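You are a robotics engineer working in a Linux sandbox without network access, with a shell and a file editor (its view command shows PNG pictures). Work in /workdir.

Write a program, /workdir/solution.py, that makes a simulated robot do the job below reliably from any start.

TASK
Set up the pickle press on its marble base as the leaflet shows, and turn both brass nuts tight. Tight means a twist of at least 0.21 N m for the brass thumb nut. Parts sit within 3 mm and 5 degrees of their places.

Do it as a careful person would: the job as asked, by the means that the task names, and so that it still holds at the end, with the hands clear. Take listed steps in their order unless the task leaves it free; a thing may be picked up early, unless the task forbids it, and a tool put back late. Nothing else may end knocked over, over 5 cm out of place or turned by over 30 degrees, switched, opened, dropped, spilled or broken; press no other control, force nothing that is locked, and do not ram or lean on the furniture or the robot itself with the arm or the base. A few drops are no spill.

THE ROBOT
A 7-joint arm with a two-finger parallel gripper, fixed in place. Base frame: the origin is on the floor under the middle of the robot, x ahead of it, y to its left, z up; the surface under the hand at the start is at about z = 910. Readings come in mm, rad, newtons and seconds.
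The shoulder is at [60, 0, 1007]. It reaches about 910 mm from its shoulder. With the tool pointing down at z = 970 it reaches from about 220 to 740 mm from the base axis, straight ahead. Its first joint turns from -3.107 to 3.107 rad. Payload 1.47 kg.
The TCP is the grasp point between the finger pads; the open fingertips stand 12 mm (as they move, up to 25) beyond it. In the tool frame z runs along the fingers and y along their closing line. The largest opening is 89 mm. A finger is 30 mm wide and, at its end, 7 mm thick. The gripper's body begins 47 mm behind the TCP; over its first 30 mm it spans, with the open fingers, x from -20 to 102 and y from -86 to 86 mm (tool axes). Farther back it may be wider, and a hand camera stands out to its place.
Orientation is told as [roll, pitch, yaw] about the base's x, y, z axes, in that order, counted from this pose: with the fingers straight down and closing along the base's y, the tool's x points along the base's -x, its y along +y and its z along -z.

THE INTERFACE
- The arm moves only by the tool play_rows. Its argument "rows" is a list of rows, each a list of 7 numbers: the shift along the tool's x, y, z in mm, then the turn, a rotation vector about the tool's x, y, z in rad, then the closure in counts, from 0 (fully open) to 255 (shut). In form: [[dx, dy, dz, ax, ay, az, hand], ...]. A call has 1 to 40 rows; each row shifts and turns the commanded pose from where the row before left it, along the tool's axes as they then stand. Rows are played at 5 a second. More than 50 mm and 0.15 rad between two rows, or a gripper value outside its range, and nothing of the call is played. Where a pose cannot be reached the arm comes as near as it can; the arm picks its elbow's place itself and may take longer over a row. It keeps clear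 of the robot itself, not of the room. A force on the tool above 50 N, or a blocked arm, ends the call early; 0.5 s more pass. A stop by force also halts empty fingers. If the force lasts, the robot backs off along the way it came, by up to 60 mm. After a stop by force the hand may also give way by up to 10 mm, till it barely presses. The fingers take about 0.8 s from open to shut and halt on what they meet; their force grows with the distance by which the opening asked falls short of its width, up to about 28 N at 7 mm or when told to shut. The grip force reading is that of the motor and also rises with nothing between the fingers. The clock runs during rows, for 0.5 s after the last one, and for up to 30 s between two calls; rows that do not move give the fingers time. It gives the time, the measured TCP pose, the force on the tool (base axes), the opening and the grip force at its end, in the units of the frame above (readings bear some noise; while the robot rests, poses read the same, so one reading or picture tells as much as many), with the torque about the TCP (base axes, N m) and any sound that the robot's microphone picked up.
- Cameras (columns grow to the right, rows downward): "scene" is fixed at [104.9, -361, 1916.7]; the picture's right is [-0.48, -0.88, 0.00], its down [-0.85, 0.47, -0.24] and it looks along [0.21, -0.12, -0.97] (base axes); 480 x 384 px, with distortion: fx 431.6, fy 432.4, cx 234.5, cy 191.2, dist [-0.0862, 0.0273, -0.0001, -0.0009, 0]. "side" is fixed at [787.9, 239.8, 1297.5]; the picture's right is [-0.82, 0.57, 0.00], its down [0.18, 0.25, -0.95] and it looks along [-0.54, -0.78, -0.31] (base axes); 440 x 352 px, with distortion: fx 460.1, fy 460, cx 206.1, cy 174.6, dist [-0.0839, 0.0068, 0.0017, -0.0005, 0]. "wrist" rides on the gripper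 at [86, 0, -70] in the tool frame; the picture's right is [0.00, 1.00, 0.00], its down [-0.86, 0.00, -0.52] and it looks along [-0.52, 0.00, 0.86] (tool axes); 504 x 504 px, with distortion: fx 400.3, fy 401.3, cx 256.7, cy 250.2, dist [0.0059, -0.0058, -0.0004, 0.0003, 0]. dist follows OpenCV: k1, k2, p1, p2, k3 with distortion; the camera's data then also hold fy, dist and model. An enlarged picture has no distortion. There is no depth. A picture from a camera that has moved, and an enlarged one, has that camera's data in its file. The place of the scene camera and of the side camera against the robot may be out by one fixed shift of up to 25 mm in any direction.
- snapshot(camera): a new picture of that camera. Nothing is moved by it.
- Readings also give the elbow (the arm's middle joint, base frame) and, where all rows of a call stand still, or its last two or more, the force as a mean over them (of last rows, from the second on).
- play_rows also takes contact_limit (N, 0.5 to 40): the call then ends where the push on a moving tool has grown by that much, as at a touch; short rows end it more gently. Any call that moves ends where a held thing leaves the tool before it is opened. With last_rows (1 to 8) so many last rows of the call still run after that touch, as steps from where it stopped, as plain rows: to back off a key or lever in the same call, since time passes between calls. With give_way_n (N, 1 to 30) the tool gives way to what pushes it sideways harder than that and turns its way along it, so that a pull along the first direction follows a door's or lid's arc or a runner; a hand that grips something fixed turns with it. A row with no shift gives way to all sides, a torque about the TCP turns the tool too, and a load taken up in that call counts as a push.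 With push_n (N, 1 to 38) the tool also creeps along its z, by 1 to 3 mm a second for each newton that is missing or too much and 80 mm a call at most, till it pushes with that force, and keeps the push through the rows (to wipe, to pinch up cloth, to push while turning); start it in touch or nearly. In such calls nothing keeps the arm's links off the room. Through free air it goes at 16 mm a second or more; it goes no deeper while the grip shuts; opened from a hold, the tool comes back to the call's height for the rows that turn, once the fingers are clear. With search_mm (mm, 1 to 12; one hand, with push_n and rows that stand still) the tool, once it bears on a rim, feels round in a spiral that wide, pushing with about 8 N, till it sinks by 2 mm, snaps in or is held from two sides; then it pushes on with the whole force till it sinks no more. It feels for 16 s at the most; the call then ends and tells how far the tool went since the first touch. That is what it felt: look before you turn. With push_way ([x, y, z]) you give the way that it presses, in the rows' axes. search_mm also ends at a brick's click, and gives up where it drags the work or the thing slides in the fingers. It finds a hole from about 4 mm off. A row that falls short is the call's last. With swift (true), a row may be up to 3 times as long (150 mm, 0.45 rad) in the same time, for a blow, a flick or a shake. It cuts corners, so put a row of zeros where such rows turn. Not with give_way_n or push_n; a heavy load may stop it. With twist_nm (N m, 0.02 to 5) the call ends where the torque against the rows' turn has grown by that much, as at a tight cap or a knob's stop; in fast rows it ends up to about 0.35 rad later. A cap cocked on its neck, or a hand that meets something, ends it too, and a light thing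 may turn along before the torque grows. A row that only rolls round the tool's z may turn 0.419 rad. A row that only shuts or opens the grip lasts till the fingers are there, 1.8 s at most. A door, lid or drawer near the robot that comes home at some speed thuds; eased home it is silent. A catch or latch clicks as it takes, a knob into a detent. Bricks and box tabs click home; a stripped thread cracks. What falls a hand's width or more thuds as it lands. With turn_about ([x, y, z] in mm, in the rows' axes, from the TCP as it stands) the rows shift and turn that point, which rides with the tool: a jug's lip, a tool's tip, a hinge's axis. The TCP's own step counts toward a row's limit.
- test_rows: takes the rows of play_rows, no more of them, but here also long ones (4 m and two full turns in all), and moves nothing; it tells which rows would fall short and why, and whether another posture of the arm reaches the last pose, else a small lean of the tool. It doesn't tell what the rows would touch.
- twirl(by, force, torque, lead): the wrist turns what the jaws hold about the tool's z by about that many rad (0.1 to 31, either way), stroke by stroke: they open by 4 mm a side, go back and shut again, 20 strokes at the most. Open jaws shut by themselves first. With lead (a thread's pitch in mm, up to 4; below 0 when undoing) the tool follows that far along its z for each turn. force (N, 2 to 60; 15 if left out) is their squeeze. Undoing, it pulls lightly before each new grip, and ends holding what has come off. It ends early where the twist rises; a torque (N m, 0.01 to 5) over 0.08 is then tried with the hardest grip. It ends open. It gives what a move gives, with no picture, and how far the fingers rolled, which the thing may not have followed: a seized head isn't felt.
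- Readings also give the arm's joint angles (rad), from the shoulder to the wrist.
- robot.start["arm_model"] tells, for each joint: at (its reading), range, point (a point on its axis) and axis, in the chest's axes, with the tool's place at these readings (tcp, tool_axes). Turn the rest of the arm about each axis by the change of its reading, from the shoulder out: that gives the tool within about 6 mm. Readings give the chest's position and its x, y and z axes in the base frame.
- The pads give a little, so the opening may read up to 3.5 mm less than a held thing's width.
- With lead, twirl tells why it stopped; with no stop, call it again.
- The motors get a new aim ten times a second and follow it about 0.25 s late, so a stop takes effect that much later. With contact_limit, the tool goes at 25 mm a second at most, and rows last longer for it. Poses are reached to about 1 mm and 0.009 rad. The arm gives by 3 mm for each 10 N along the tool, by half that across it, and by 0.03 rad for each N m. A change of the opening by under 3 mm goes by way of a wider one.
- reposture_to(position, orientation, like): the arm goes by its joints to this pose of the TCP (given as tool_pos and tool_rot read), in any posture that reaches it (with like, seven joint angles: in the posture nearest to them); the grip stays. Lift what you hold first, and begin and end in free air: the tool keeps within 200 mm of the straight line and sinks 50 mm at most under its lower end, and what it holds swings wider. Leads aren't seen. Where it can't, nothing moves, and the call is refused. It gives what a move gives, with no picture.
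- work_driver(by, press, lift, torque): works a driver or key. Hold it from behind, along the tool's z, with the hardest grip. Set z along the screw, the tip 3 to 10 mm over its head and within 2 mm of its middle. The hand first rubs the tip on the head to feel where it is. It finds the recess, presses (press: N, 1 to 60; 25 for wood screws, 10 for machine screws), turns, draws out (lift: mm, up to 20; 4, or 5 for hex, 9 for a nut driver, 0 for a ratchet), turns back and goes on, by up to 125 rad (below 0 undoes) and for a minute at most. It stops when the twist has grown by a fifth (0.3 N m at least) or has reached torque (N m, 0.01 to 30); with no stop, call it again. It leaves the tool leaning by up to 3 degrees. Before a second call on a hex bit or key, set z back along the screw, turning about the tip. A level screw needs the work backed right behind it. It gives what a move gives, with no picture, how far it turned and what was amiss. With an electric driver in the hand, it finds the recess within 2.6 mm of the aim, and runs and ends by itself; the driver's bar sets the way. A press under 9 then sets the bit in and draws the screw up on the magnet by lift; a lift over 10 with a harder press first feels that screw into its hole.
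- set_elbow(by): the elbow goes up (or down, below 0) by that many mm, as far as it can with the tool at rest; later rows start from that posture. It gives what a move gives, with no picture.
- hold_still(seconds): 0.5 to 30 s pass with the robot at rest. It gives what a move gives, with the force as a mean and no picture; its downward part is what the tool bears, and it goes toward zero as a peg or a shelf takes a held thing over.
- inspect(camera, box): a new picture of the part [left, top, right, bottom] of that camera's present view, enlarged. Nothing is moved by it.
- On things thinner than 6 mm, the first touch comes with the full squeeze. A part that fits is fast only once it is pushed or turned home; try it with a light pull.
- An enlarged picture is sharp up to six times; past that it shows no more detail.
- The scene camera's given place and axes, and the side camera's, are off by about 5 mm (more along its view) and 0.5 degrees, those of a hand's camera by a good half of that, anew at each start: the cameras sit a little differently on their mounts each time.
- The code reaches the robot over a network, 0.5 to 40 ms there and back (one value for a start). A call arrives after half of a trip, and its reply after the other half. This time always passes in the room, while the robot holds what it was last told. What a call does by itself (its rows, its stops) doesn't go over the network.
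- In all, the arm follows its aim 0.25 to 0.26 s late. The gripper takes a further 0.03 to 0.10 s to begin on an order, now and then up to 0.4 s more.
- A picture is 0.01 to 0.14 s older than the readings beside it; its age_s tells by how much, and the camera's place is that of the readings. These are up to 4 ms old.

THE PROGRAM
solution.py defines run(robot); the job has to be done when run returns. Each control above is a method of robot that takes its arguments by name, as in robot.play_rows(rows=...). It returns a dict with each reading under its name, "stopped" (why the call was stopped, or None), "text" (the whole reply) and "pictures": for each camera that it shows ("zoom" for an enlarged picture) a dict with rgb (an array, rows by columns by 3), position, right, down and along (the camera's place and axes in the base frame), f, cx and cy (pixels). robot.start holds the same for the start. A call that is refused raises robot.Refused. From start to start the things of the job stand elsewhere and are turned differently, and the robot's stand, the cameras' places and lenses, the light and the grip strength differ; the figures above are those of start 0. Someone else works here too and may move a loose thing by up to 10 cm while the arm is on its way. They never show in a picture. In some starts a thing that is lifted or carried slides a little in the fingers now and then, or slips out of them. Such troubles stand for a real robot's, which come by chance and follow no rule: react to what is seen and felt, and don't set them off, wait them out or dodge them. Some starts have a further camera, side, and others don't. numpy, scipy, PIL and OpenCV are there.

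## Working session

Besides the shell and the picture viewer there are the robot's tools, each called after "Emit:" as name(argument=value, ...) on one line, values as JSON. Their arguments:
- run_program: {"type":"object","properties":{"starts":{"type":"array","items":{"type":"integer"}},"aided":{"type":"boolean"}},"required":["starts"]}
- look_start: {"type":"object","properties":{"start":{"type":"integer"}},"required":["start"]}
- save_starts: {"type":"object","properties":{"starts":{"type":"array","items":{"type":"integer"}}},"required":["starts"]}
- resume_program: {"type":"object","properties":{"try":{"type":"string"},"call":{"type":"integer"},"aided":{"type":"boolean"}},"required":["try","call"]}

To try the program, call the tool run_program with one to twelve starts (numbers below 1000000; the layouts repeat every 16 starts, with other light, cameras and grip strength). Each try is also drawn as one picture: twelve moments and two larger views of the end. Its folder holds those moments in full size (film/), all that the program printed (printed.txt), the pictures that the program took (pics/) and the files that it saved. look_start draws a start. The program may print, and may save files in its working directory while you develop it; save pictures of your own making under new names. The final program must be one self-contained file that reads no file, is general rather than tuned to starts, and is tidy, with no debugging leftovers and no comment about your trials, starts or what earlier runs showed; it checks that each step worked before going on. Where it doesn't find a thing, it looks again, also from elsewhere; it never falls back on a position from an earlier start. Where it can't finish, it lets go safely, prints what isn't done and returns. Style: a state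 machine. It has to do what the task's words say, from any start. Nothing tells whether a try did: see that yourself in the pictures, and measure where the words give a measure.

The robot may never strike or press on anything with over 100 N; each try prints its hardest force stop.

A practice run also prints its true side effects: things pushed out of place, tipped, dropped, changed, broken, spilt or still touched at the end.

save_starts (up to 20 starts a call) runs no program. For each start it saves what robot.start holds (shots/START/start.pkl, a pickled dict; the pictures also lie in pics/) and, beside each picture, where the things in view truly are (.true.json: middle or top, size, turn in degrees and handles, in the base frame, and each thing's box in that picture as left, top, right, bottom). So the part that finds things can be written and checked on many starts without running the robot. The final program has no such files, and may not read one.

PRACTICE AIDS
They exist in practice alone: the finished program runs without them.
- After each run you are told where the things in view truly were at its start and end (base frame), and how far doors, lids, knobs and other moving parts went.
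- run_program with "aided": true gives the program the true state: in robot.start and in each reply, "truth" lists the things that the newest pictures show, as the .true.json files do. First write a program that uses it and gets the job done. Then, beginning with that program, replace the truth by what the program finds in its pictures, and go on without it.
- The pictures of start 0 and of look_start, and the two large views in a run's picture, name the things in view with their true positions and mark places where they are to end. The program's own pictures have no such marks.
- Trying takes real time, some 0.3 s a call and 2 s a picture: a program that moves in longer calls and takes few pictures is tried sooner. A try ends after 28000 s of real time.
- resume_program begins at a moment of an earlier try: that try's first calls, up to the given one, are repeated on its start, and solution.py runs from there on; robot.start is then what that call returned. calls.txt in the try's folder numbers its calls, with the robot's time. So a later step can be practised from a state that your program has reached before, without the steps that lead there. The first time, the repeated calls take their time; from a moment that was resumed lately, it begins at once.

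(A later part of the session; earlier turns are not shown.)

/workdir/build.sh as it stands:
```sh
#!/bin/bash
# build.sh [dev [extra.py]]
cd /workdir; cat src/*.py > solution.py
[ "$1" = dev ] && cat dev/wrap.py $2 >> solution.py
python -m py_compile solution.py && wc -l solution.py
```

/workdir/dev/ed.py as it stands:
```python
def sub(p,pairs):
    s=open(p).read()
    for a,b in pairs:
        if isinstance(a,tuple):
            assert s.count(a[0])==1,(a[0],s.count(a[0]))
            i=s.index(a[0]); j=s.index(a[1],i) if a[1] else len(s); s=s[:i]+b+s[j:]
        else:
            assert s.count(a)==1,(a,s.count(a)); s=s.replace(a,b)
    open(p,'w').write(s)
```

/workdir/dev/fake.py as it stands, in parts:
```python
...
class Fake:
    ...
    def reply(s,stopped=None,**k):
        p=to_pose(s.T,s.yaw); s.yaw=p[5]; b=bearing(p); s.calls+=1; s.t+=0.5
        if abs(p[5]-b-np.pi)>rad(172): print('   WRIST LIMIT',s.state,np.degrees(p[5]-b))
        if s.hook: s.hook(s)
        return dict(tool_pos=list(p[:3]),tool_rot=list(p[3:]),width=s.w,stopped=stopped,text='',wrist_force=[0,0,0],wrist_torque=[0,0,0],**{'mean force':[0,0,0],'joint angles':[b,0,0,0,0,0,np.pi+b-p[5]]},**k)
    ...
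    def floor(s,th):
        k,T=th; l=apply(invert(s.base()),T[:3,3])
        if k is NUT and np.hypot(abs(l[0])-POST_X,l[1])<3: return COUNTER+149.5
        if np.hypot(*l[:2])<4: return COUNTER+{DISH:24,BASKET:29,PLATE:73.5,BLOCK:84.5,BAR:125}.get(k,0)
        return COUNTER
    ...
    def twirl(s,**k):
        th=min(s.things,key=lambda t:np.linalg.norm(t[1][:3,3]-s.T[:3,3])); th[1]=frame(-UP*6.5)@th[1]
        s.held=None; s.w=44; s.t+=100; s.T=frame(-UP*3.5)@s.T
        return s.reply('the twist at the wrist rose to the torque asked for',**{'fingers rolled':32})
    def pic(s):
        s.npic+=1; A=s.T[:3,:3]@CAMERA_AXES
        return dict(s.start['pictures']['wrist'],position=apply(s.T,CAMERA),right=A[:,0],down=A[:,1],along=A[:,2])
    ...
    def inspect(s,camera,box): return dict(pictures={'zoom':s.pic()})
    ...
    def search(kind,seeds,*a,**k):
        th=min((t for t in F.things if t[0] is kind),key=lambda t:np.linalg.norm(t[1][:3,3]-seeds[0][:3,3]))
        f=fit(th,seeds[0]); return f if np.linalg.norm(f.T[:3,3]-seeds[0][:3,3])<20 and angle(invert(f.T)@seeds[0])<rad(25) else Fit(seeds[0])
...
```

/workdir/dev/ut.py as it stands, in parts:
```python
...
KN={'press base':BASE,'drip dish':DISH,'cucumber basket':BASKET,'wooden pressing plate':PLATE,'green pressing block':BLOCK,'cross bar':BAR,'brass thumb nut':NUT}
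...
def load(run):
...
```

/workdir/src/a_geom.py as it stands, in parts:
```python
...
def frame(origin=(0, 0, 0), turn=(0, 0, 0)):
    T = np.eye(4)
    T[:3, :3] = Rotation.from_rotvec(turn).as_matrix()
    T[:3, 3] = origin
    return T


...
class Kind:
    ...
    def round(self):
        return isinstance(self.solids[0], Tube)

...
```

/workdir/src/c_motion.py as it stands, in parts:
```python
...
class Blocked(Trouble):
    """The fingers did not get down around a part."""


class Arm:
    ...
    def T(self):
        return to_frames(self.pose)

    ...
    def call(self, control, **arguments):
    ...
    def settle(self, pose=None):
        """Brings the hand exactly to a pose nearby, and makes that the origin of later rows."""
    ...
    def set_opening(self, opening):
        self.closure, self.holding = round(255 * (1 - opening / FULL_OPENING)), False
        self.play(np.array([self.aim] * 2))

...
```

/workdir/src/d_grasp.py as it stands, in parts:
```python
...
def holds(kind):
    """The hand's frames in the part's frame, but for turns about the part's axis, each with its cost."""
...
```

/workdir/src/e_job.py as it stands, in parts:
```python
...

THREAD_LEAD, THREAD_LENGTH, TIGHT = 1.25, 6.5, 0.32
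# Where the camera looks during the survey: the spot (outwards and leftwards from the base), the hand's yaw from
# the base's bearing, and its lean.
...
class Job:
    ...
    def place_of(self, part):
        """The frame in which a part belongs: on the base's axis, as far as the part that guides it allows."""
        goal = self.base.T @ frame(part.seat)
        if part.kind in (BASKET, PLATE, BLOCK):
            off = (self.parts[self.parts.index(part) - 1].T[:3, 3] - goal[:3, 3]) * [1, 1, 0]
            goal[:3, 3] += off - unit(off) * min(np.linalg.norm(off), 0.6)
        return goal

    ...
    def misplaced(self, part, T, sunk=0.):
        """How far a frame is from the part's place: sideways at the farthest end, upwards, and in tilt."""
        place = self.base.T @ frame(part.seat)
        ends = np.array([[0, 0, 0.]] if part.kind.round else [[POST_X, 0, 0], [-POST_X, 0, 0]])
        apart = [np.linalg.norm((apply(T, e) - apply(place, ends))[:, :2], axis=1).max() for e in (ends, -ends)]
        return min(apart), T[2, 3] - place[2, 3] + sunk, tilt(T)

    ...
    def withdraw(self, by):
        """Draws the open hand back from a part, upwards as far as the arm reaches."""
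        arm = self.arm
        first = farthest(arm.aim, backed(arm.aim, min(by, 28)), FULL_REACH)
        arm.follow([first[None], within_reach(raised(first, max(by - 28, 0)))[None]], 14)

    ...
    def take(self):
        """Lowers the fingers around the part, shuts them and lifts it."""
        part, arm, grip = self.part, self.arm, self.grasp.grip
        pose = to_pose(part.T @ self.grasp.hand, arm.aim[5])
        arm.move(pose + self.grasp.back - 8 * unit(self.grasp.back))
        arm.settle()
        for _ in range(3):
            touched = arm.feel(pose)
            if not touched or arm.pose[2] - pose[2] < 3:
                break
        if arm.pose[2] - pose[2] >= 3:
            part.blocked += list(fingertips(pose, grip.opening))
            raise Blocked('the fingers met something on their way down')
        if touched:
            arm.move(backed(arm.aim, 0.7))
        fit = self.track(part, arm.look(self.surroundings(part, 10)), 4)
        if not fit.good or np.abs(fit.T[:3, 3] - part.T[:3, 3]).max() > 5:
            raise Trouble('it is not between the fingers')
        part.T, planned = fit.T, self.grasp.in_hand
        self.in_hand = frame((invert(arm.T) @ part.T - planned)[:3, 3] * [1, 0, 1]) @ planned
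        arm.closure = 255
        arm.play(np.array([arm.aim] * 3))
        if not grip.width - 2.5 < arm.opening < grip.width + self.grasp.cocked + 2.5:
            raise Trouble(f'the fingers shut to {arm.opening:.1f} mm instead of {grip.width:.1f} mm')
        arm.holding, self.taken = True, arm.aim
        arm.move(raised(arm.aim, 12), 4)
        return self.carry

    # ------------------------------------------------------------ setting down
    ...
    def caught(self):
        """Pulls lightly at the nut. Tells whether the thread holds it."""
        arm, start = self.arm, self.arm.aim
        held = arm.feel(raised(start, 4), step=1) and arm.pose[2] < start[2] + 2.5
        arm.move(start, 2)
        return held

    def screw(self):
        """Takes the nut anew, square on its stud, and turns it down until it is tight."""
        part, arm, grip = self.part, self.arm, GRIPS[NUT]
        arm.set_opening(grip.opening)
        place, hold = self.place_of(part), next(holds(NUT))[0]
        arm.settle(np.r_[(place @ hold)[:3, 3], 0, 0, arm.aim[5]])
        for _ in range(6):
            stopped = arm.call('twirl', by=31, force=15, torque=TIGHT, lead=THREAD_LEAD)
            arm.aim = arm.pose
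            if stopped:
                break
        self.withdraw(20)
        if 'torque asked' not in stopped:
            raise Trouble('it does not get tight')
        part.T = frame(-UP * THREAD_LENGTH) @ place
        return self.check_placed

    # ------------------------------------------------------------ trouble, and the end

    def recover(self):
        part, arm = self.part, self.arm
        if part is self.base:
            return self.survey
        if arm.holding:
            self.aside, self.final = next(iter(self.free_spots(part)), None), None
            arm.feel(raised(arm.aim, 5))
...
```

```bash
cd /workdir && python - <<'E'
import pickle,glob,numpy as np
for f in sorted(glob.glob('runs/0[12]*/log.pkl')):
    try: L=pickle.load(open(f,'rb'))['log']
    except Exception as e: continue
    g=[r['gripper_force'] for n,k,r in L if n=='play_rows' and isinstance(r,dict) and k['rows'][-1][6]==255 and 28<r['width']<43]
    if g: print(f[5:16],round(np.median(g),1),end='; ')
E
cat > solution.py <<'E'
import numpy as np
def run(robot):
    def tell(tag,r):
        p=robot.inspect(camera='wrist',box=[150,200,350,400])
        print(tag,'t',r['time_s'],'rolled',r.get('fingers rolled'),'strokes',r.get('strokes'),'nut',[(t['yaw'],t['centre'][2]) for t in p['truth'] if 'nut' in t['name']][:1],(r['stopped'] or '')[:80],[l for l in r['text'].split('\n') if 'sound' in l])
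    for i in range(3):
        r=robot.twirl(by=19,force=15,torque=0.25,lead=1.25); tell('down',r)
        if r['stopped']: break
    for i in range(3): tell('snug',robot.twirl(by=1,force=60,torque=0.45))
E
```

```text
019_start16 27.9; 019_start18 21.9; 019_start21 21.7; 019_start28 27.9; 020_start17 27.9; 020_start19 22.9; 020_start22 27.8; 020_start27 27.6; 021_start36 27.9; 021_start37 28.0; 021_start38 24.8; 021_start39 27.8; 021_start40 23.9; 021_start41 27.8; 022_start44 27.6; 022_start45 27.8; 023_start44 27.8; 024_start40 23.8; 025_start40 23.7; 026_start40 23.8; 027_start47 27.9; 027_start48 22.9; 027_start50 25.8; 028_start49 24.9; 028_start54 27.9; 
```

Emit:
resume_program(try="028_start49", call=200, aided=true)

```text
start 49: the program ran to its end; ended at 495 s after 10 calls; force stops 0; side effects: none; picture: runs/032_start49/film.png
truly, at the start (base frame, mm): press base middle [389.0, -502.0, 985.0], turned -135.0 degrees; drip dish middle [594.0, -370.0, 934.0], turned -135.0 degrees; cucumber basket middle [469.0, -289.0, 955.0], turned -162.0 degrees; wooden pressing plate middle [287.0, -677.0, 940.0], turned -134.0 degrees; green pressing block middle [190.0, -645.0, 942.0], turned -142.0 degrees; cross bar middle [172.0, -702.0, 939.0], turned -44.0 degrees; brass thumb nut middle [209.0, -584.0, 930.0], turned -62.0 degrees; brass thumb nut middle [156.0, -600.0, 930.0], turned -134.0 degrees; dish board middle [537.0, -353.0, 916.0], turned -135.0 degrees
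truly, at the end (base frame, mm): press base middle [389.0, -502.0, 985.0], turned -135.0 degrees; drip dish middle [390.0, -502.0, 946.0], turned -135.0 degrees; cucumber basket middle [391.0, -502.0, 972.0], turned -163.0 degrees; wooden pressing plate middle [391.0, -502.0, 1001.0], turned -134.0 degrees; green pressing block middle [390.0, -502.0, 1014.0], turned -142.0 degrees; cross bar middle [389.0, -502.0, 1044.0], turned 45.0 degrees; brass thumb nut middle [450.0, -441.0, 1061.0], turned -155.0 degrees; brass thumb nut middle [156.0, -600.0, 930.0], turned -134.0 degrees; pickle press leaflet middle [544.0, -615.0, 1055.0], turned -135.0 degrees; dish board middle [537.0, -353.0, 916.0], turned -135.0 degrees; cancel button middle [737.0, -546.0, 987.0], slid to -0.0 (shut 0.0, open 2.0); browning dial middle [733.0, -543.0, 948.0], turned to 0.0 degrees (shut 0.0, open 250.0); nearly spent towel roll middle [613.0, -714.0, 932.0], turned -127.0 degrees; bar board middle [215.0, -657.0, 920.0], turned -134.0 degrees; bowl cupboard drawer middle [237.0, -484.0, 786.0], slid to 0.0 (shut 0.0, open 475.0); toaster lever middle [789.0, -592.0, 1020.0], slid to -0.0 (shut 0.0, open 48.0)
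truly, parts that move: cancel button slides from 0 (shut) to 2 (open) mm: -0 at the start, -0 to -0 on the way, -0 at the end; browning dial turns from 0 (shut) to 250 (open) degrees: 0 at the start, 0 to 0 on the way, 0 at the end; bowl cupboard drawer slides from 0 (shut) to 475 (open) mm: 0 at the start, 0 to 0 on the way, 0 at the end; toaster lever slides from 0 (shut) to 48 (open) mm: -0 at the start, -0 to -0 on the way, -0 at the end
down t 443.9 rolled 15.533 strokes 6 nut [(-141.0, 1061.0)]  []
down t 463.7 rolled 0.017 strokes 2 nut [(-151.0, 1061.0)] the twist at the wrist rose to the torque asked for []
snug t 471.3 rolled 0.995 strokes 1 nut [(-154.0, 1061.0)]  []
snug t 487.1 rolled 0.995 strokes 2 nut [(-155.0, 1061.0)]  []
snug t 494.7 rolled 0.995 strokes 1 nut [(-155.0, 1061.0)]  []
```

```bash
cd /workdir && python - <<'E'
exec(open('dev/ed.py').read())
sub('src/c_motion.py',[('"""The fingers did not get down around a part."""','"""The hand got no further with a part, which is still where it was."""')])
sub('src/e_job.py',[
("THREAD_LEAD, THREAD_LENGTH, TIGHT = 1.25, 6.5, 0.32\n",
 "THREAD_LEAD, THREAD_LENGTH = 1.25, 6.5\nTIGHT, SNUG = 0.25, 0.4           # N m: the twist that a nut must be felt to bear, and the most that it then gets\n"),
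("""        arm.holding, self.taken = True, arm.aim
""","""        arm.holding, self.taken = True, arm.aim
        if part.kind is NUT and self.misplaced(part, part.T)[0] < 3 and self.caught():
            return self.screw
"""),
(('    def screw(self):','    # ------------------------------------------------------------ trouble'),
'''    def screw(self):
        """Takes the nut anew, square on its stud, turns it down until it is tight, and snugs it up."""
        part, arm, place = self.part, self.arm, self.place_of(self.part)
        sunk = np.clip(place[2, 3] - part.T[2, 3] - 1, 0, THREAD_LENGTH)
        arm.set_opening(GRIPS[NUT].opening)
        arm.settle(np.r_[(place @ next(holds(NUT))[0])[:3, 3] - UP * sunk, 0, 0, arm.aim[5]])
        left, stopped = 2 * np.pi * (THREAD_LENGTH - sunk) / THREAD_LEAD + 4, ''
        while left > 0.5 and not stopped:
            stopped = arm.call('twirl', by=float(min(left, 31)), force=15, torque=TIGHT, lead=THREAD_LEAD)
            left -= max(arm.reading['fingers rolled'], 1)
        part.T, arm.aim = frame(-UP * THREAD_LENGTH) @ place, arm.pose
        if 'torque asked' not in stopped:
            raise Blocked('it does not get tight')
        arm.call('twirl', by=1, force=60, torque=SNUG)
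        arm.aim = arm.pose
        self.withdraw(20)
        return self.check_placed

'''),
])
E
sed -n 80,140p dev/fake.py; cat dev/fake2.py
```

```text
                g=FALLEN_GRIPS.get(th[0])
                if g and w<g.width and rad(25)<tilt(th[1])<rad(179+9*th[0].round) and np.linalg.norm(apply(th[1],UP*g.middle)-apply(s.T,UP*tip_length(g.width)))<18:
                    s.held=th; s.rel=invert(s.T)@th[1]; s.w=s.hw=g.width; print('      pinched',th[0].name,'tilt',round(np.degrees(tilt(th[1]))),'at',apply(s.rel,UP*g.middle)-UP*tip_length(g.width),'hand',np.degrees(to_pose(s.T)[3:]-[0,0,bearing(s.T[:3,3])]).round())
        if not s.held and w<s.w-0.5:
            for th in s.things:
                g=GRIPS.get(th[0]); l=apply(invert(th[1]),s.T[:3,3]+s.T[:3,2]*tip_length(s.w))
                if g and w<g.width and -6<l[2]<th[0].height and (abs(np.hypot(*l[:2])-g.rim)<8 if th[0].round else abs(l[0])<100 and abs(l[1])<6):
                    s.held=th; s.rel=invert(s.T)@th[1]; s.hw=g.width
                    if th[0] is BAR:
                        y=s.rel[:3,1]*np.sign(s.rel[1,1]); c=apply(s.rel,UP*9); r=np.cross(y,[0,1,0])
                        s.rel=about(c,unit(r)*np.arcsin(np.linalg.norm(r)))@s.rel; s.rel[1,3]-=c[1]
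        s.w=s.hw if s.held else w
    def play_rows(s,rows,contact_limit=None,**k):
        assert 1<=len(rows)<=40
        for r in rows:
            assert np.linalg.norm(r[:3])<=50 and np.linalg.norm(r[3:6])<=0.15+1e-9,r
            s.t+=max(0.2,np.linalg.norm(r[:3])/25 if contact_limit else 0)
            s.grip(r[6]); x=s.goto(s.T@frame(r[:3],r[3:6]),contact_limit is not None or 'push_n' in k)
            if x=='touch': return s.reply("the force on the tool changed; on the row's line")
            if x: break
        return s.reply()
    def reposture_to(s,position,orientation,like):
        if s.goto(to_frames(np.r_[position,orientation])): raise s.Refused('short')
        return s.reply()
    def hold_still(s,seconds): s.t+=seconds; return s.reply()
    def twirl(s,**k):
        th=min(s.things,key=lambda t:np.linalg.norm(t[1][:3,3]-s.T[:3,3])); th[1]=frame(-UP*6.5)@th[1]
        s.held=None; s.w=44; s.t+=100; s.T=frame(-UP*3.5)@s.T
        return s.reply('the twist at the wrist rose to the torque asked for',**{'fingers rolled':32})
    def pic(s):
        s.npic+=1; A=s.T[:3,:3]@CAMERA_AXES
        return dict(s.start['pictures']['wrist'],position=apply(s.T,CAMERA),right=A[:,0],down=A[:,1],along=A[:,2])
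    def snapshot(s,camera): return dict(pictures={camera:s.pic() if camera=='wrist' else s.start['pictures'][camera]})
    def inspect(s,camera,box): return dict(pictures={'zoom':s.pic()})
def oracle(F):
    g=globals()
    def fit(th,like=np.eye(4)): return Fit(frame(np.random.normal(0,.15,3)*[1,1,th[0] is not BASE])@th[0].nearest(th[1],like),.9,.9)
    def search(kind,seeds,*a,**k):
        th=min((t for t in F.things if t[0] is kind),key=lambda t:np.linalg.norm(t[1][:3,3]-seeds[0][:3,3]))
        f=fit(th,seeds[0]); return f if np.linalg.norm(f.T[:3,3]-seeds[0][:3,3])<20 and angle(invert(f.T)@seeds[0])<rad(25) else Fit(seeds[0])
    def find(kind,views,middle,others,possible,*a,**k):
        for th in F.things:
            c=apply(th[1],UP*kind.height/2)
            if th[0] is kind and possible(c) and any(v.frames(c,10) for v in views): return fit(th)
        return Fit(np.eye(4))
    g.update(search=search,find=find,calibrate=lambda a,b,m:m,refine=lambda k,T,*a,**kw:search(k,[T]),bare_counter=lambda v,cells:F.bare(cells),match_pictures=lambda *a:[],triangulate=lambda *a:None,steep_planes=lambda *a:F.planes,counter_colour=lambda *a:np.zeros(3))
def play(n,hook=None,verbose=False,setup=None):
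    F=Fake(n); setup and setup(F); oracle(F); F.hook=hook; job=F.job=Job(F); t0=time.time()
    for name in 'survey locate approach take carry set_down let_go check_placed screw recover finish give_up drag audit put_aside'.split():
        if hasattr(job,name):
            def mk(name,f):
                def h(*a,**k):
                    F.state=name; t=time.time()
                    try: return f(*a,**k)
                    finally:
                        if verbose or time.time()-t>6: print('   ',name,job.part.kind.name,to_pose(F.T,F.yaw)[:3],np.degrees(to_pose(F.T,F.yaw)[3:]),'aside' if job.aside is not None else '',f'{time.time()-t:.1f}s')
                return h
            setattr(job,name,mk(name,getattr(job,name)))
    try: job.run()
    except Exception: traceback.print_exc()
    print(f'layout {n}: sim {F.t:.0f}s calls {F.calls} pics {F.npic} cpu {time.time()-t0:.0f}s; tight:',[(k[0],k[1].split()[-1],round(float(v[0]),1),v[1].split()[-1]) for k,v in F.min.items() if v[0]<5],flush=True)
# fallen parts in the kinematic stand-in
exec(open('/workdir/dev/fake.py').read().split("if __name__")[0])
def setup(F):
    rng=np.random.default_rng(seed)
    for th in F.things:
        k,T=th; t={NUT:rng.choice([180,90,40,180]),BLOCK:rng.choice([90,180]),PLATE:rng.choice([141,0,0]),BAR:rng.choice([90,0])}.get(k)
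        if not t or (k is BAR and (T[2,3]<COUNTER+5 or seed%16 in(0,1,11))): continue
        az=rng.uniform(0,6.3); ax=np.array([np.cos(az),np.sin(az),0]) if k.round else T[:3,0]
        N=about(apply(T,UP*k.height/2),ax*rad(t))@T; th[1]=frame(UP*(T[2,3]-apply(N,k.surface(3))[:,2].min()))@N
        print('  ',k.name,t,end='')
    print()
for seed in [int(a) for a in sys.argv[1:] if a!='-v']: play(seed%16,verbose='-v' in sys.argv,setup=setup)
```

```bash
cd /workdir && python dev/fake.py 3 2>&1 | tail -3; (echo '_SALT=0; _N=1; _STEP=20; _WHICH="dish basket plate block bar nut".split(); _WHEN=(0.3,0.95)'; cat dev/drop.py) > /tmp/x.py; ./build.sh dev /tmp/x.py
```

```text
thumb nut: the hand finds no way to take it
Not done: thumb nut, thumb nut
layout 3: sim 1735s calls 257 pics 85 cpu 18s; tight: [('set_down', 'dish', 2.9, 'base'), ('set_down', 'basket', 4.7, 'base'), ('let_go', 'basket', 3.4, 'base'), ('set_down', 'plate', 3.6, 'basket'), ('set_down', 'bar', 3.2, 'base'), ('take', 'nut', -1.2, 'bar'), ('set_down', 'nut', 3.0, 'base')]
1806 solution.py
```

Emit:
run_program(starts=[51,53,60], aided=true)

```text
start 51: the program ran to its end; ended at 990 s after 422 calls; force stops 0; side effects: none; picture: runs/033_start51/film.png
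truly, at the start (base frame, mm): press base middle [389.0, -502.0, 985.0], turned -135.0 degrees; drip dish middle [594.0, -370.0, 934.0], turned -135.0 degrees; cucumber basket middle [472.0, -330.0, 955.0], turned -135.0 degrees; wooden pressing plate middle [312.0, -672.0, 940.0], turned -135.0 degrees; green pressing block middle [248.0, -616.0, 942.0], turned -135.0 degrees; cross bar middle [196.0, -695.0, 939.0], turned -45.0 degrees; brass thumb nut middle [226.0, -549.0, 930.0], turned -135.0 degrees; brass thumb nut middle [175.0, -584.0, 930.0], turned -1.0 degrees; blender plug middle [-53.0, -562.0, 1060.0], turned 135.0 degrees; bar board middle [241.0, -650.0, 920.0], turned -135.0 degrees
truly, at the end (base frame, mm): press base middle [389.0, -502.0, 985.0], turned -135.0 degrees; drip dish middle [389.0, -502.0, 946.0], turned -135.0 degrees; cucumber basket middle [389.0, -502.0, 972.0], turned -130.0 degrees; wooden pressing plate middle [389.0, -502.0, 1001.0], turned -133.0 degrees; green pressing block middle [389.0, -502.0, 1014.0], turned -138.0 degrees; cross bar middle [389.0, -502.0, 1044.0], turned 45.0 degrees; brass thumb nut middle [450.0, -441.0, 1061.0], turned 97.0 degrees; brass thumb nut middle [328.0, -563.0, 1061.0], turned -50.0 degrees; bar board middle [241.0, -650.0, 920.0], turned -135.0 degrees; pickle press leaflet middle [544.0, -615.0, 1055.0], turned -135.0 degrees; blender plug middle [-53.0, -562.0, 1060.0], turned 135.0 degrees; dish board middle [537.0, -353.0, 916.0], turned -135.0 degrees; blender cord middle [153.0, -765.0, 925.0]; wine glass middle [410.0, -860.0, 1032.0], turned -135.0 degrees
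truly, parts that move: cancel button slides from 0 (shut) to 2 (open) mm: -0 at the start, -0 to -0 on the way, -0 at the end; browning dial turns from 0 (shut) to 250 (open) degrees: 0 at the start, 0 to 0 on the way, 0 at the end; toaster lever slides from 0 (shut) to 48 (open) mm: -0 at the start, -0 to -0 on the way, -0 at the end; blender speed dial turns from 0 (shut) to 120 (open) degrees: 0 at the start, 0 to 0 on the way, 0 at the end
drip dish: it slipped out of the fingers
cucumber basket: it slipped out of the fingers
pressing plate: it slipped out of the fingers
pressing block: it slipped out of the fingers
cross bar: it slipped out of the fingers
thumb nut: it slipped out of the fingers
thumb nut: it slipped out of the fingers
The press is set up and both nuts are tight.

start 53: the program ran to its end; ended at 933 s after 365 calls; force stops 0; side effects: none; picture: runs/033_start53/film.png
truly, at the start (base frame, mm): press base middle [389.0, -431.0, 985.0], turned -135.0 degrees; drip dish middle [594.0, -300.0, 934.0], turned -135.0 degrees; cucumber basket middle [499.0, -182.0, 955.0], turned -141.0 degrees; wooden pressing plate middle [312.0, -602.0, 940.0], turned -135.0 degrees; green pressing block middle [222.0, -566.0, 942.0], turned -55.0 degrees; cross bar middle [196.0, -624.0, 939.0], turned -45.0 degrees; brass thumb nut middle [208.0, -475.0, 930.0], turned -81.0 degrees; brass thumb nut middle [183.0, -522.0, 930.0], turned -135.0 degrees; blender plug middle [-53.0, -491.0, 1060.0], turned 135.0 degrees; bar board middle [241.0, -580.0, 920.0], turned -135.0 degrees; pickle press leaflet middle [544.0, -544.0, 1055.0], turned -135.0 degrees; dish board middle [537.0, -283.0, 916.0], turned -135.0 degrees
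truly, at the end (base frame, mm): press base middle [389.0, -431.0, 985.0], turned -135.0 degrees; drip dish middle [389.0, -432.0, 946.0], turned -136.0 degrees; cucumber basket middle [389.0, -431.0, 972.0], turned -138.0 degrees; wooden pressing plate middle [391.0, -431.0, 1001.0], turned -139.0 degrees; green pressing block middle [390.0, -431.0, 1014.0], turned -48.0 degrees; cross bar middle [390.0, -431.0, 1044.0], turned -135.0 degrees; brass thumb nut middle [450.0, -370.0, 1061.0], turned 177.0 degrees; brass thumb nut middle [328.0, -492.0, 1061.0], turned 133.0 degrees; pickle press leaflet middle [544.0, -544.0, 1055.0], turned -135.0 degrees; bar board middle [241.0, -580.0, 920.0], turned -135.0 degrees; wine glass middle [410.0, -789.0, 1032.0], turned -135.0 degrees; blender cord middle [153.0, -694.0, 925.0]; dish board middle [537.0, -283.0, 916.0], turned -135.0 degrees; blender plug middle [-53.0, -491.0, 1060.0], turned 135.0 degrees; bowl cupboard drawer middle [237.0, -413.0, 786.0], slid to 0.0 (shut 0.0, open 475.0); nearly spent towel roll middle [613.0, -644.0, 932.0], turned -127.0 degrees
truly, parts that move: cancel button slides from 0 (shut) to 2 (open) mm: -0 at the start, -0 to -0 on the way, -0 at the end; bowl cupboard drawer slides from 0 (shut) to 475 (open) mm: 0 at the start, 0 to 0 on the way, 0 at the end; browning dial turns from 0 (shut) to 250 (open) degrees: 0 at the start, 0 to 0 on the way, 0 at the end; toaster lever slides from 0 (shut) to 48 (open) mm: -0 at the start, -0 to -0 on the way, -0 at the end; blender speed dial turns from 0 (shut) to 120 (open) degrees: 0 at the start, 0 to 0 on the way, 0 at the end
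drip dish: it slipped out of the fingers
cucumber basket: it slipped out of the fingers
pressing plate: it slipped out of the fingers
pressing block: it slipped out of the fingers
cross bar: it slipped out of the fingers
thumb nut: it slipped out of the fingers
thumb nut: it slipped out of the fingers
The press is set up and both nuts are tight.

start 60: the program ran to its end; ended at 866 s after 373 calls; force stops 0; side effects: pp nut1 was dropped, not set down; pp nut2 was dropped, not set down; picture: runs/033_start60/film.png
truly, at the start (base frame, mm): press base middle [530.0, -30.0, 985.0], turned -90.0 degrees; drip dish middle [582.0, 208.0, 934.0], turned -90.0 degrees; cucumber basket middle [467.0, 150.0, 955.0], turned -90.0 degrees; wooden pressing plate middle [596.0, -205.0, 940.0], turned -90.0 degrees; green pressing block middle [511.0, -210.0, 942.0], turned -90.0 degrees; cross bar middle [530.0, -303.0, 939.0], turned 0.0 degrees; brass thumb nut middle [448.0, -178.0, 930.0], turned -90.0 degrees; brass thumb nut middle [437.0, -256.0, 930.0], turned -17.0 degrees; blender plug middle [260.0, -385.0, 1060.0], turned 180.0 degrees; bar board middle [530.0, -240.0, 920.0], turned -90.0 degrees; blender cord middle [549.0, -383.0, 925.0]; wine glass middle [798.0, -268.0, 1032.0], turned -90.0 degrees; pickle press leaflet middle [720.0, 0.0, 1055.0], turned -90.0 degrees; bowl cupboard drawer middle [409.0, -125.0, 786.0], slid to 0.0 (shut 0.0, open 475.0)
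truly, at the end (base frame, mm): press base middle [530.0, -31.0, 985.0], turned -90.0 degrees; drip dish middle [531.0, -31.0, 946.0], turned -87.0 degrees; cucumber basket middle [531.0, -31.0, 972.0], turned -89.0 degrees; wooden pressing plate middle [531.0, -31.0, 1001.0], turned -94.0 degrees; green pressing block middle [532.0, -31.0, 1014.0], turned -98.0 degrees; cross bar middle [530.0, -30.0, 1044.0], turned 90.0 degrees; brass thumb nut middle [530.0, -117.0, 1061.0], turned 162.0 degrees; brass thumb nut middle [530.0, 55.0, 1061.0], turned -117.0 degrees; pickle press leaflet middle [720.0, 0.0, 1055.0], turned -90.0 degrees; dish board middle [530.0, 180.0, 916.0], turned -90.0 degrees; cancel button middle [807.0, 184.0, 987.0], slid to -0.0 (shut 0.0, open 2.0); browning dial middle [803.0, 184.0, 948.0], turned to 0.0 degrees (shut 0.0, open 250.0); bar board middle [530.0, -240.0, 920.0], turned -90.0 degrees; nearly spent towel roll middle [839.0, -22.0, 932.0], turned -82.0 degrees; toaster lever middle [876.0, 189.0, 1020.0], slid to -0.0 (shut 0.0, open 48.0); wine glass middle [798.0, -268.0, 1032.0], turned -90.0 degrees
truly, parts that move: bowl cupboard drawer slides from 0 (shut) to 475 (open) mm: 0 at the start, 0 to 0 on the way, 0 at the end; cancel button slides from 0 (shut) to 2 (open) mm: -0 at the start, -0 to -0 on the way, -0 at the end; browning dial turns from 0 (shut) to 250 (open) degrees: 0 at the start, 0 to 0 on the way, 0 at the end; toaster lever slides from 0 (shut) to 48 (open) mm: -0 at the start, -0 to -0 on the way, -0 at the end
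drip dish: it slipped out of the fingers
cucumber basket: it slipped out of the fingers
pressing plate: it slipped out of the fingers
pressing block: it slipped out of the fingers
cross bar: it slipped out of the fingers
thumb nut: it slipped out of the fingers
thumb nut: it slipped out of the fingers
The press is set up and both nuts are tight.
```

```bash
cd /workdir && python - <<'E'
exec(open('dev/ed.py').read())
sub('dev/fake.py',[(("    def twirl(s,**k):","    def pic(s):"),'''    def twirl(s,**k):
        th=min(s.things,key=lambda t:np.linalg.norm(t[1][:3,3]-s.T[:3,3])); s.held=None; s.w=44
        if 'lead' not in k: return s.reply(**{'fingers rolled':1})
        left=th[1][2,3]-(COUNTER+143); flaky=os.environ.get('FLAKY') and left>6; d=float(os.environ['FLAKY']) if flaky else left
        th[1]=frame(-UP*d)@th[1]; s.t+=100; s.T=frame(-UP*d)@s.T
        return s.reply(None if flaky else 'the twist at the wrist rose to the torque asked for',**{'fingers rolled':40})
''')])
E
sed -i 's/if k is NUT and np.hypot(abs(l\[0\])-POST_X,l\[1\])<3: return COUNTER+149.5/if k is NUT and np.hypot(abs(l[0])-POST_X,l[1])<3: return COUNTER+(149.5 if T[2,3]>COUNTER+148 else T[2,3]-COUNTER-0.1)/' dev/fake.py
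(python dev/fake.py 3 2>&1 | tail -3) & (FLAKY=6.4 python dev/fake.py 3 6 12 2>&1 | cut -c1-400 | tail -24); wait
```

```text
The press is set up and both nuts are tight.
layout 3: sim 412s calls 151 pics 59 cpu 20s; tight: [('set_down', 'dish', 2.9, 'base'), ('set_down', 'basket', 4.5, 'base'), ('set_down', 'plate', 3.5, 'basket'), ('set_down', 'block', 3.1, 'plate'), ('set_down', 'bar', 3.1, 'base'), ('set_down', 'nut', 2.8, 'base')]
thumb nut: it does not get tight
thumb nut: it does not get tight
The press is set up and both nuts are tight.
layout 3: sim 638s calls 177 pics 63 cpu 21s; tight: [('set_down', 'dish', 2.6, 'base'), ('set_down', 'basket', 4.5, 'dish'), ('let_go', 'basket', 3.5, 'base'), ('set_down', 'plate', 3.2, 'basket'), ('set_down', 'bar', 3.1, 'base'), ('take', 'nut', 2.1, 'bar'), ('set_down', 'nut', 2.9, 'base'), ('screw', 'nut', 3.4, 'bar'), ('recover', 'nut', 3.0, 'bar')]
thumb nut: it does not get tight
thumb nut: it does not get tight
The press is set up and both nuts are tight.
layout 6: sim 658s calls 185 pics 65 cpu 21s; tight: [('set_down', 'dish', 3.1, 'base'), ('set_down', 'basket', 4.9, 'base'), ('set_down', 'plate', 3.3, 'basket'), ('take', 'bar', 3.4, 'counter'), ('set_down', 'bar', 2.3, 'block'), ('approach', 'nut', 1.7, 'nut'), ('take', 'nut', 1.7, 'bar'), ('set_down', 'nut', 2.9, 'base'), ('screw', 'nut', 2.9, 'bar'), ('recover', 'nut', 4.8, 'nut')]
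thumb nut: it does not get tight
thumb nut: it does not get tight
The press is set up and both nuts are tight.
layout 12: sim 628s calls 176 pics 63 cpu 18s; tight: [('set_down', 'dish', 3.1, 'base'), ('set_down', 'basket', 4.5, 'dish'), ('set_down', 'block', 2.9, 'plate'), ('set_down', 'bar', 3.5, 'block'), ('take', 'nut', 2.1, 'bar'), ('set_down', 'nut', 2.9, 'base'), ('screw', 'nut', 3.4, 'bar'), ('recover', 'nut', 2.9, 'bar')]
```

```bash
cd /workdir && cat > dev/t18.py <<'E'
# offsets of the placed parts from the base's axis: right after placing (seen / true) and at the end (true)
exec(open('dev/ut.py').read())
for run in sys.argv[1:]:
    D=pickle.load(open(f'runs/{run}/log.pkl','rb')); L=D['log']
    tr=[(i,r['truth']) for i,(n,k,r) in enumerate(L) if isinstance(r,dict) and r.get('pictures') and r.get('truth')]
    def last(name,upto=10**9):
        for i,t in tr[::-1]:
            for x in t:
                if x['name']==name and i<=upto: return np.array(x['centre'])
    s=run+' '
    for name in list(KN)[1:5]:
        k=KN[name]; fs=[f for f in D['fits'] if f[2]==k.name and f[4]>.6]
        if not fs: continue
        n,T=fs[-1][0],fs[-1][3]; B=[f for f in D['fits'] if f[2]==BASE.name and f[0]<=n and f[4]>.75][-1][3]
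        s+=f"| {k.name.split()[-1]} seen {np.round((T-B)[:2,3],1)} true {(last(name,n)-last('press base',n))[:2].astype(int)} end {(last(name)-last('press base'))[:2].astype(int)} "
    print(s)
E
python dev/t18.py 020_start17 020_start19 021_start36 021_start38 021_start39 021_start40 021_start41 027_start47 027_start50 028_start49 028_start54 033_start51 033_start53 033_start60
```

```text
020_start17 | dish seen [ 0.6 -0.7] true [0 0] end [1 0] | basket seen [1. 1.] true [0 0] end [0 0] | plate seen [-0.5 -1.3] true [-1  0] end [0 0] | block seen [-0.1  0.2] true [0 0] end [0 0] 
020_start19 | dish seen [0.2 1.3] true [1 2] end [-1  1] | basket seen [0.2 0.7] true [-1  1] end [0 1] | plate seen [0.3 0.5] true [1 0] end [1 0] | block seen [ 1.7 -1. ] true [ 1 -1] end [ 1 -1] 
021_start36 | dish seen [ 0.6 -0.7] true [ 1 -1] end [ 0 -1] | basket seen [ 0.6 -0.3] true [ 1 -1] end [ 1 -1] | plate seen [ 0.2 -1.2] true [0 0] end [0 0] | block seen [ 0.5 -1. ] true [ 0 -1] end [0 0] 
021_start38 | dish seen [-0.6  1. ] true [0 1] end [0 1] | basket seen [-0.2  1.2] true [0 1] end [0 2] | plate seen [-0.   0.6] true [1 1] end [1 2] | block seen [ 0.6 -0.2] true [1 1] end [1 2] 
021_start39 | dish seen [0.3 0.2] true [0 0] end [0 0] | basket seen [ 0.6 -0.8] true [ 1 -1] end [ 0 -1] | plate seen [ 0.8 -0.4] true [1 0] end [0 0] | block seen [ 0.5 -0.6] true [0 0] end [ 0 -1] 
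021_start40 | dish seen [ 0.5 -0.4] true [ 1 -1] end [ 1 -1] | basket seen [ 0.8 -0.5] true [ 1 -1] end [ 1 -1] | plate seen [ 0.7 -0.4] true [1 0] end [1 1] | block seen [ 0.4 -0.2] true [1 0] end [0 0] 
021_start41 | dish seen [ 1.2 -0.1] true [0 0] end [ 0 -1] | basket seen [ 0.5 -0.6] true [0 0] end [ 0 -1] | plate seen [-0.2 -0.2] true [-1  0] end [0 0] | block seen [ 1.2 -0.3] true [1 0] end [1 0] 
027_start47 | dish seen [2.3 1.5] true [0 0] end [0 0] | basket seen [ 1.  -0.2] true [0 0] end [0 0] | plate seen [1.2 0.4] true [0 0] end [-1  1] | block seen [-0.4  0.2] true [-1  0] end [-1  0] 
027_start50 | dish seen [-0.2 -0.2] true [ 0 -1] end [ 0 -1] | basket seen [ 0.4 -1. ] true [1 0] end [ 1 -1] | plate seen [ 0.2 -0.4] true [ 0 -1] end [ 1 -1] | block seen [-0.1 -1.1] true [ 0 -1] end [ 0 -1] 
028_start49 | dish seen [0.6 0.8] true [1 0] end [1 0] | basket seen [1.3 0.6] true [1 0] end [1 0] | plate seen [ 1.9 -0. ] true [1 0] end [1 1] | block seen [ 1.1 -0.1] true [1 0] end [1 0] 
028_start54 | dish seen [0.4 0.8] true [0 0] end [1 0] | basket seen [0.8 0.6] true [1 0] end [1 0] | plate seen [0.8 0.8] true [0 0] end [1 0] | block seen [ 1.1 -0.2] true [ 1 -1] end [1 0] 
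033_start51 | dish seen [-0.2  0.2] true [0 0] end [0 0] | basket seen [ 0.2 -0. ] true [0 0] end [0 0] | plate seen [-0.2 -0.2] true [0 0] end [0 0] | block seen [0.1 0.1] true [0 0] end [0 0] Traceback (most recent call last):
  File "/workdir/dev/t18.py", line 14, in <module>
    n,T=fs[-1][0],fs[-1][3]; B=[f for f in D['fits'] if f[2]==BASE.name and f[0]<=n and f[4]>.75][-1][3]
                               ~~~~~~~~~~~~~~~~~~~~~~~~~~~~~~~~~~~~~~~~~~~~~~~~~~~~~~~~~~~~~~~~~~^^^^
IndexError: list index out of range
```

```bash
cd /workdir && cat > dev/t19.py <<'E'
# in-hand position at the seat, after release, against the base's axis; and the arm's drift during the descent
import re,sys,numpy as np
np.set_printoptions(precision=1,suppress=True)
rows=[]
for run in sys.argv[1:]:
    L=open(f'runs/{run}/trace.txt').read().split('\n'); base=None
    vec=lambda l:np.array(re.search(r'\[([^\]]*)\]',l).group(1).replace(',',' ').split(),float)
    for i,l in enumerate(L):
        if base is None and 'mount' in l and 'planes' in l: base=vec(next(x for x in L[i:] if 'marble base [' in x))
        m=re.search(r'== let_go (drip dish|cucumber basket|pressing plate|pressing block)',l)
        if m and base is not None:
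            nm=m.group(1); held=next(x for x in L[i::-1] if nm+' [' in x); after=next((x for x in L[i:] if nm+' [' in x),None)
            rep=next(x for x in L[i::-1] if ' repos ' in x); low=next(x for x in L[i::-1] if ' play_ ' in x)
            low=low[low.index('}'):] if '}' in low else low
            if after and np.linalg.norm((vec(held)-base)[:2])<5:
                rows.append((nm,(vec(held)-base)[:2],(vec(after)-base)[:2],(vec(low)-vec(rep))[:2]))
for nm in ('drip dish','cucumber basket','pressing plate','pressing block'):
    R=[r for r in rows if r[0]==nm]; n=lambda k:np.sort([np.linalg.norm(r[k]) for r in R])
    print(nm,'\n held ',n(1),'\n after',n(2),'\n drift',n(3))
E
python dev/t19.py 020_start17 020_start19 021_start36 021_start37 021_start38 021_start39 021_start40 021_start41 027_start47 027_start50 028_start49 028_start54 033_start51 033_start53 033_start60
```

```text
drip dish 
 held  [0.1 0.1 0.3 0.4 0.6 0.6 0.7 0.7 0.9 0.9 0.9 0.9 1.  1.2 2.1] 
 after [0.1 0.1 0.4 0.4 0.4 0.4 0.4 0.6 0.8 0.9 0.9 0.9 0.9 1.1 1.2] 
 drift [0.4 0.4 0.5 0.5 0.5 0.6 0.7 0.7 0.8 0.8 1.  1.1 1.2 1.4 1.4]
cucumber basket 
 held  [0.1 0.3 0.4 0.4 0.4 0.4 0.5 0.6 0.6 0.7 0.8 0.8 1.  1.  1.1 2.3] 
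 after [0.4 0.5 0.5 0.6 0.6 0.8 0.9 0.9 0.9 0.9 1.  1.  1.1 1.2 1.3 1.5] 
 drift [0.1 0.1 0.2 0.3 0.3 0.3 0.3 0.4 0.4 0.4 0.5 0.5 0.7 0.8 0.8 1. ]
pressing plate 
 held  [0.2 0.2 0.4 0.4 0.6 0.8 0.8 0.9 1.  1.  1.1 1.3 1.8 2.2 2.2] 
 after [0.2 0.3 0.5 0.7 0.7 0.8 0.8 0.9 0.9 1.1 1.2 1.3 1.5 1.6 1.6] 
 drift [0.1 0.1 0.1 0.2 0.3 0.3 0.4 0.4 0.5 0.7 0.8 1.1 1.1 1.4 1.6]
pressing block 
 held  [0.3 0.3 0.3 0.5 0.5 0.6 0.6 0.7 0.7 0.8 0.8 0.9 1.1 1.2 1.4] 
 after [0.1 0.1 0.4 0.5 0.5 0.5 0.8 1.  1.1 1.1 1.1 1.2 1.2 1.2 1.6] 
 drift [0.1 0.2 0.2 0.3 0.5 0.5 0.5 0.5 0.6 0.7 0.8 0.9 1.  1.1 1.2]
```

```bash
cd /workdir && ./build.sh && awk 'length>120{print FILENAME":"FNR": "length": "$0}' src/*.py; python -m pyflakes solution.py 2>&1 | head; python - <<'E'
import ast,re
s=open('/workdir/solution.py').read(); t=ast.parse(s)
names=[n.name for n in ast.walk(t) if isinstance(n,(ast.FunctionDef,ast.ClassDef))]+[x.id for n in t.body if isinstance(n,ast.Assign) for tg in n.targets for x in ast.walk(tg) if isinstance(x,ast.Name)]
print([n for n in set(names) if len(re.findall(r'\b'+n+r'\b',s))<2])
E
```

```text
1717 solution.py
src/a_geom.py:218: 121:              circles=[(20.7, 39.3, 0), (20.8, 0.3, 0), (12.6, 0, 0), (10.6, 2, 0)], limbs=[(21, 2, 21, 38, 0)], step=1.5)
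src/b_vision.py:56: 121:         c, s, uv = (np.float32(a).T for a in ((points - self.eye) @ self.axes, shifts @ self.axes, self.project(points)))
src/b_vision.py:112: 123:             self.cache[blur] = np.dstack([(gx * gx - gy * gy).sum(-1), (2 * gx * gy).sum(-1), (gx * gx + gy * gy).sum(-1)])
src/b_vision.py:156: 124:         worth = (middle >= np.maximum(left, right)) * middle / (middle + 0.1) * np.exp(-0.5 * (offsets[1:-1] / window) ** 2)
src/b_vision.py:247: 125:     """Fits a part near the first of these frames. It keeps within the tight slack unless the picture speaks against that."""
src/b_vision.py:319: 126:     spots = [(spot, yaw, support) for spot, yaw, support in candidates(kind, views, middle, [0] if kind is BASE else supports)
src/b_vision.py:393: 125:     return ndimage.binary_erosion(ndimage.binary_fill_holes(bare) & ndimage.binary_closing(bare, iterations=6), iterations=3)
src/c_motion.py:43: 123:     """Which poses the arm can take. spare narrows the range of the steep ones, by so many degrees and twice as many mm."""
src/c_motion.py:46: 135:     across = (np.abs(twist - np.pi / 2) < rad(30 - spare)) & (np.linalg.norm(poses[..., :2] - SHOULDER[:2], axis=-1) > 280 + 2 * spare)
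src/d_grasp.py:99: 129:     """Those ways in which the pads get a hold while the hand stays off the ground: grip, pose, roll and pitch for letting go."""
src/d_grasp.py:104: 130:         for up, opening, least in ((hand[2, :3], grip.width, 1.5), (to_frames([0, 0, 0, *release, 0])[2, :3], grip.parted, -1.5)):
src/e_job.py:10: 124: NUDGES = [(0, 0), (0, 0), (0.7, 0), (-0.4, 0.6), (-0.4, -0.6)]    # sideways, for one try after another at setting a part in
src/e_job.py:89: 132:         """Whether the part's middle can be at a point: not in the air, nor in a wall or the leaflet, nor where its twin is seen."""
src/e_job.py:95: 134:         borne = part is self.base or point[2] < self.floor(part) + part.kind.radius or np.linalg.norm((point - self.middle)[:2]) < 130
src/e_job.py:116: 121:         fit = follow(kind, [frame(-UP * slid) @ T for slid in range(0, 19, 3)], shifts, view, others, tight, slack, axes)
src/e_job.py:272: 126:                 if not room.covered(apply(spot, around)) and room.maps[0][room.cells(apply(spot, hand))].max() < COUNTER + 30:
src/e_job.py:278: 121:         """The step from a grasp to the pose from which the hand looks at the part and goes in; None if there is none."""
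src/e_job.py:284: 125:         """The best grasp of the part, lying at T, for bringing it to its place or to a spot aside; None if there is none."""
src/e_job.py:292: 121:             for spin, roll in product(spins(part.kind) if ends else (), rolls(part.kind)[:1 if aside is None else None]):
src/e_job.py:313: 126:         return 400 * sum(np.linalg.norm(fingertips(pose, grip.opening) - tip, axis=1).min() < 18 for tip in self.part.blocked)
src/e_job.py:325: 129:         """The grasps that there is room for, of those that turn the part from T, each with its roll and pitch for letting go."""
src/e_job.py:333: 122:                 found.append((cost + 30 * abs(pose[5] - self.arm.aim[5]), Grasp(grip, hand, invert(hand), back), release))
src/e_job.py:343: 133:                 for yaw in (bearing(self.aside[:3, 3]) + rad([90, 270, 180]) if kind.round else heading(self.aside) + rad([0, 180])):
src/e_job.py:481: 121:         """Lifts the part clear of its neighbours and takes it to above its goal, as near as the arm reaches up there."""
src/e_job.py:508: 129:         for waypoint in (np.r_[arm.aim[:2], max(arm.aim[2], above[2]), arm.aim[3:]], np.r_[above[:2], height, above[3:]], above):
python3.13: No module named pyflakes
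[]
```

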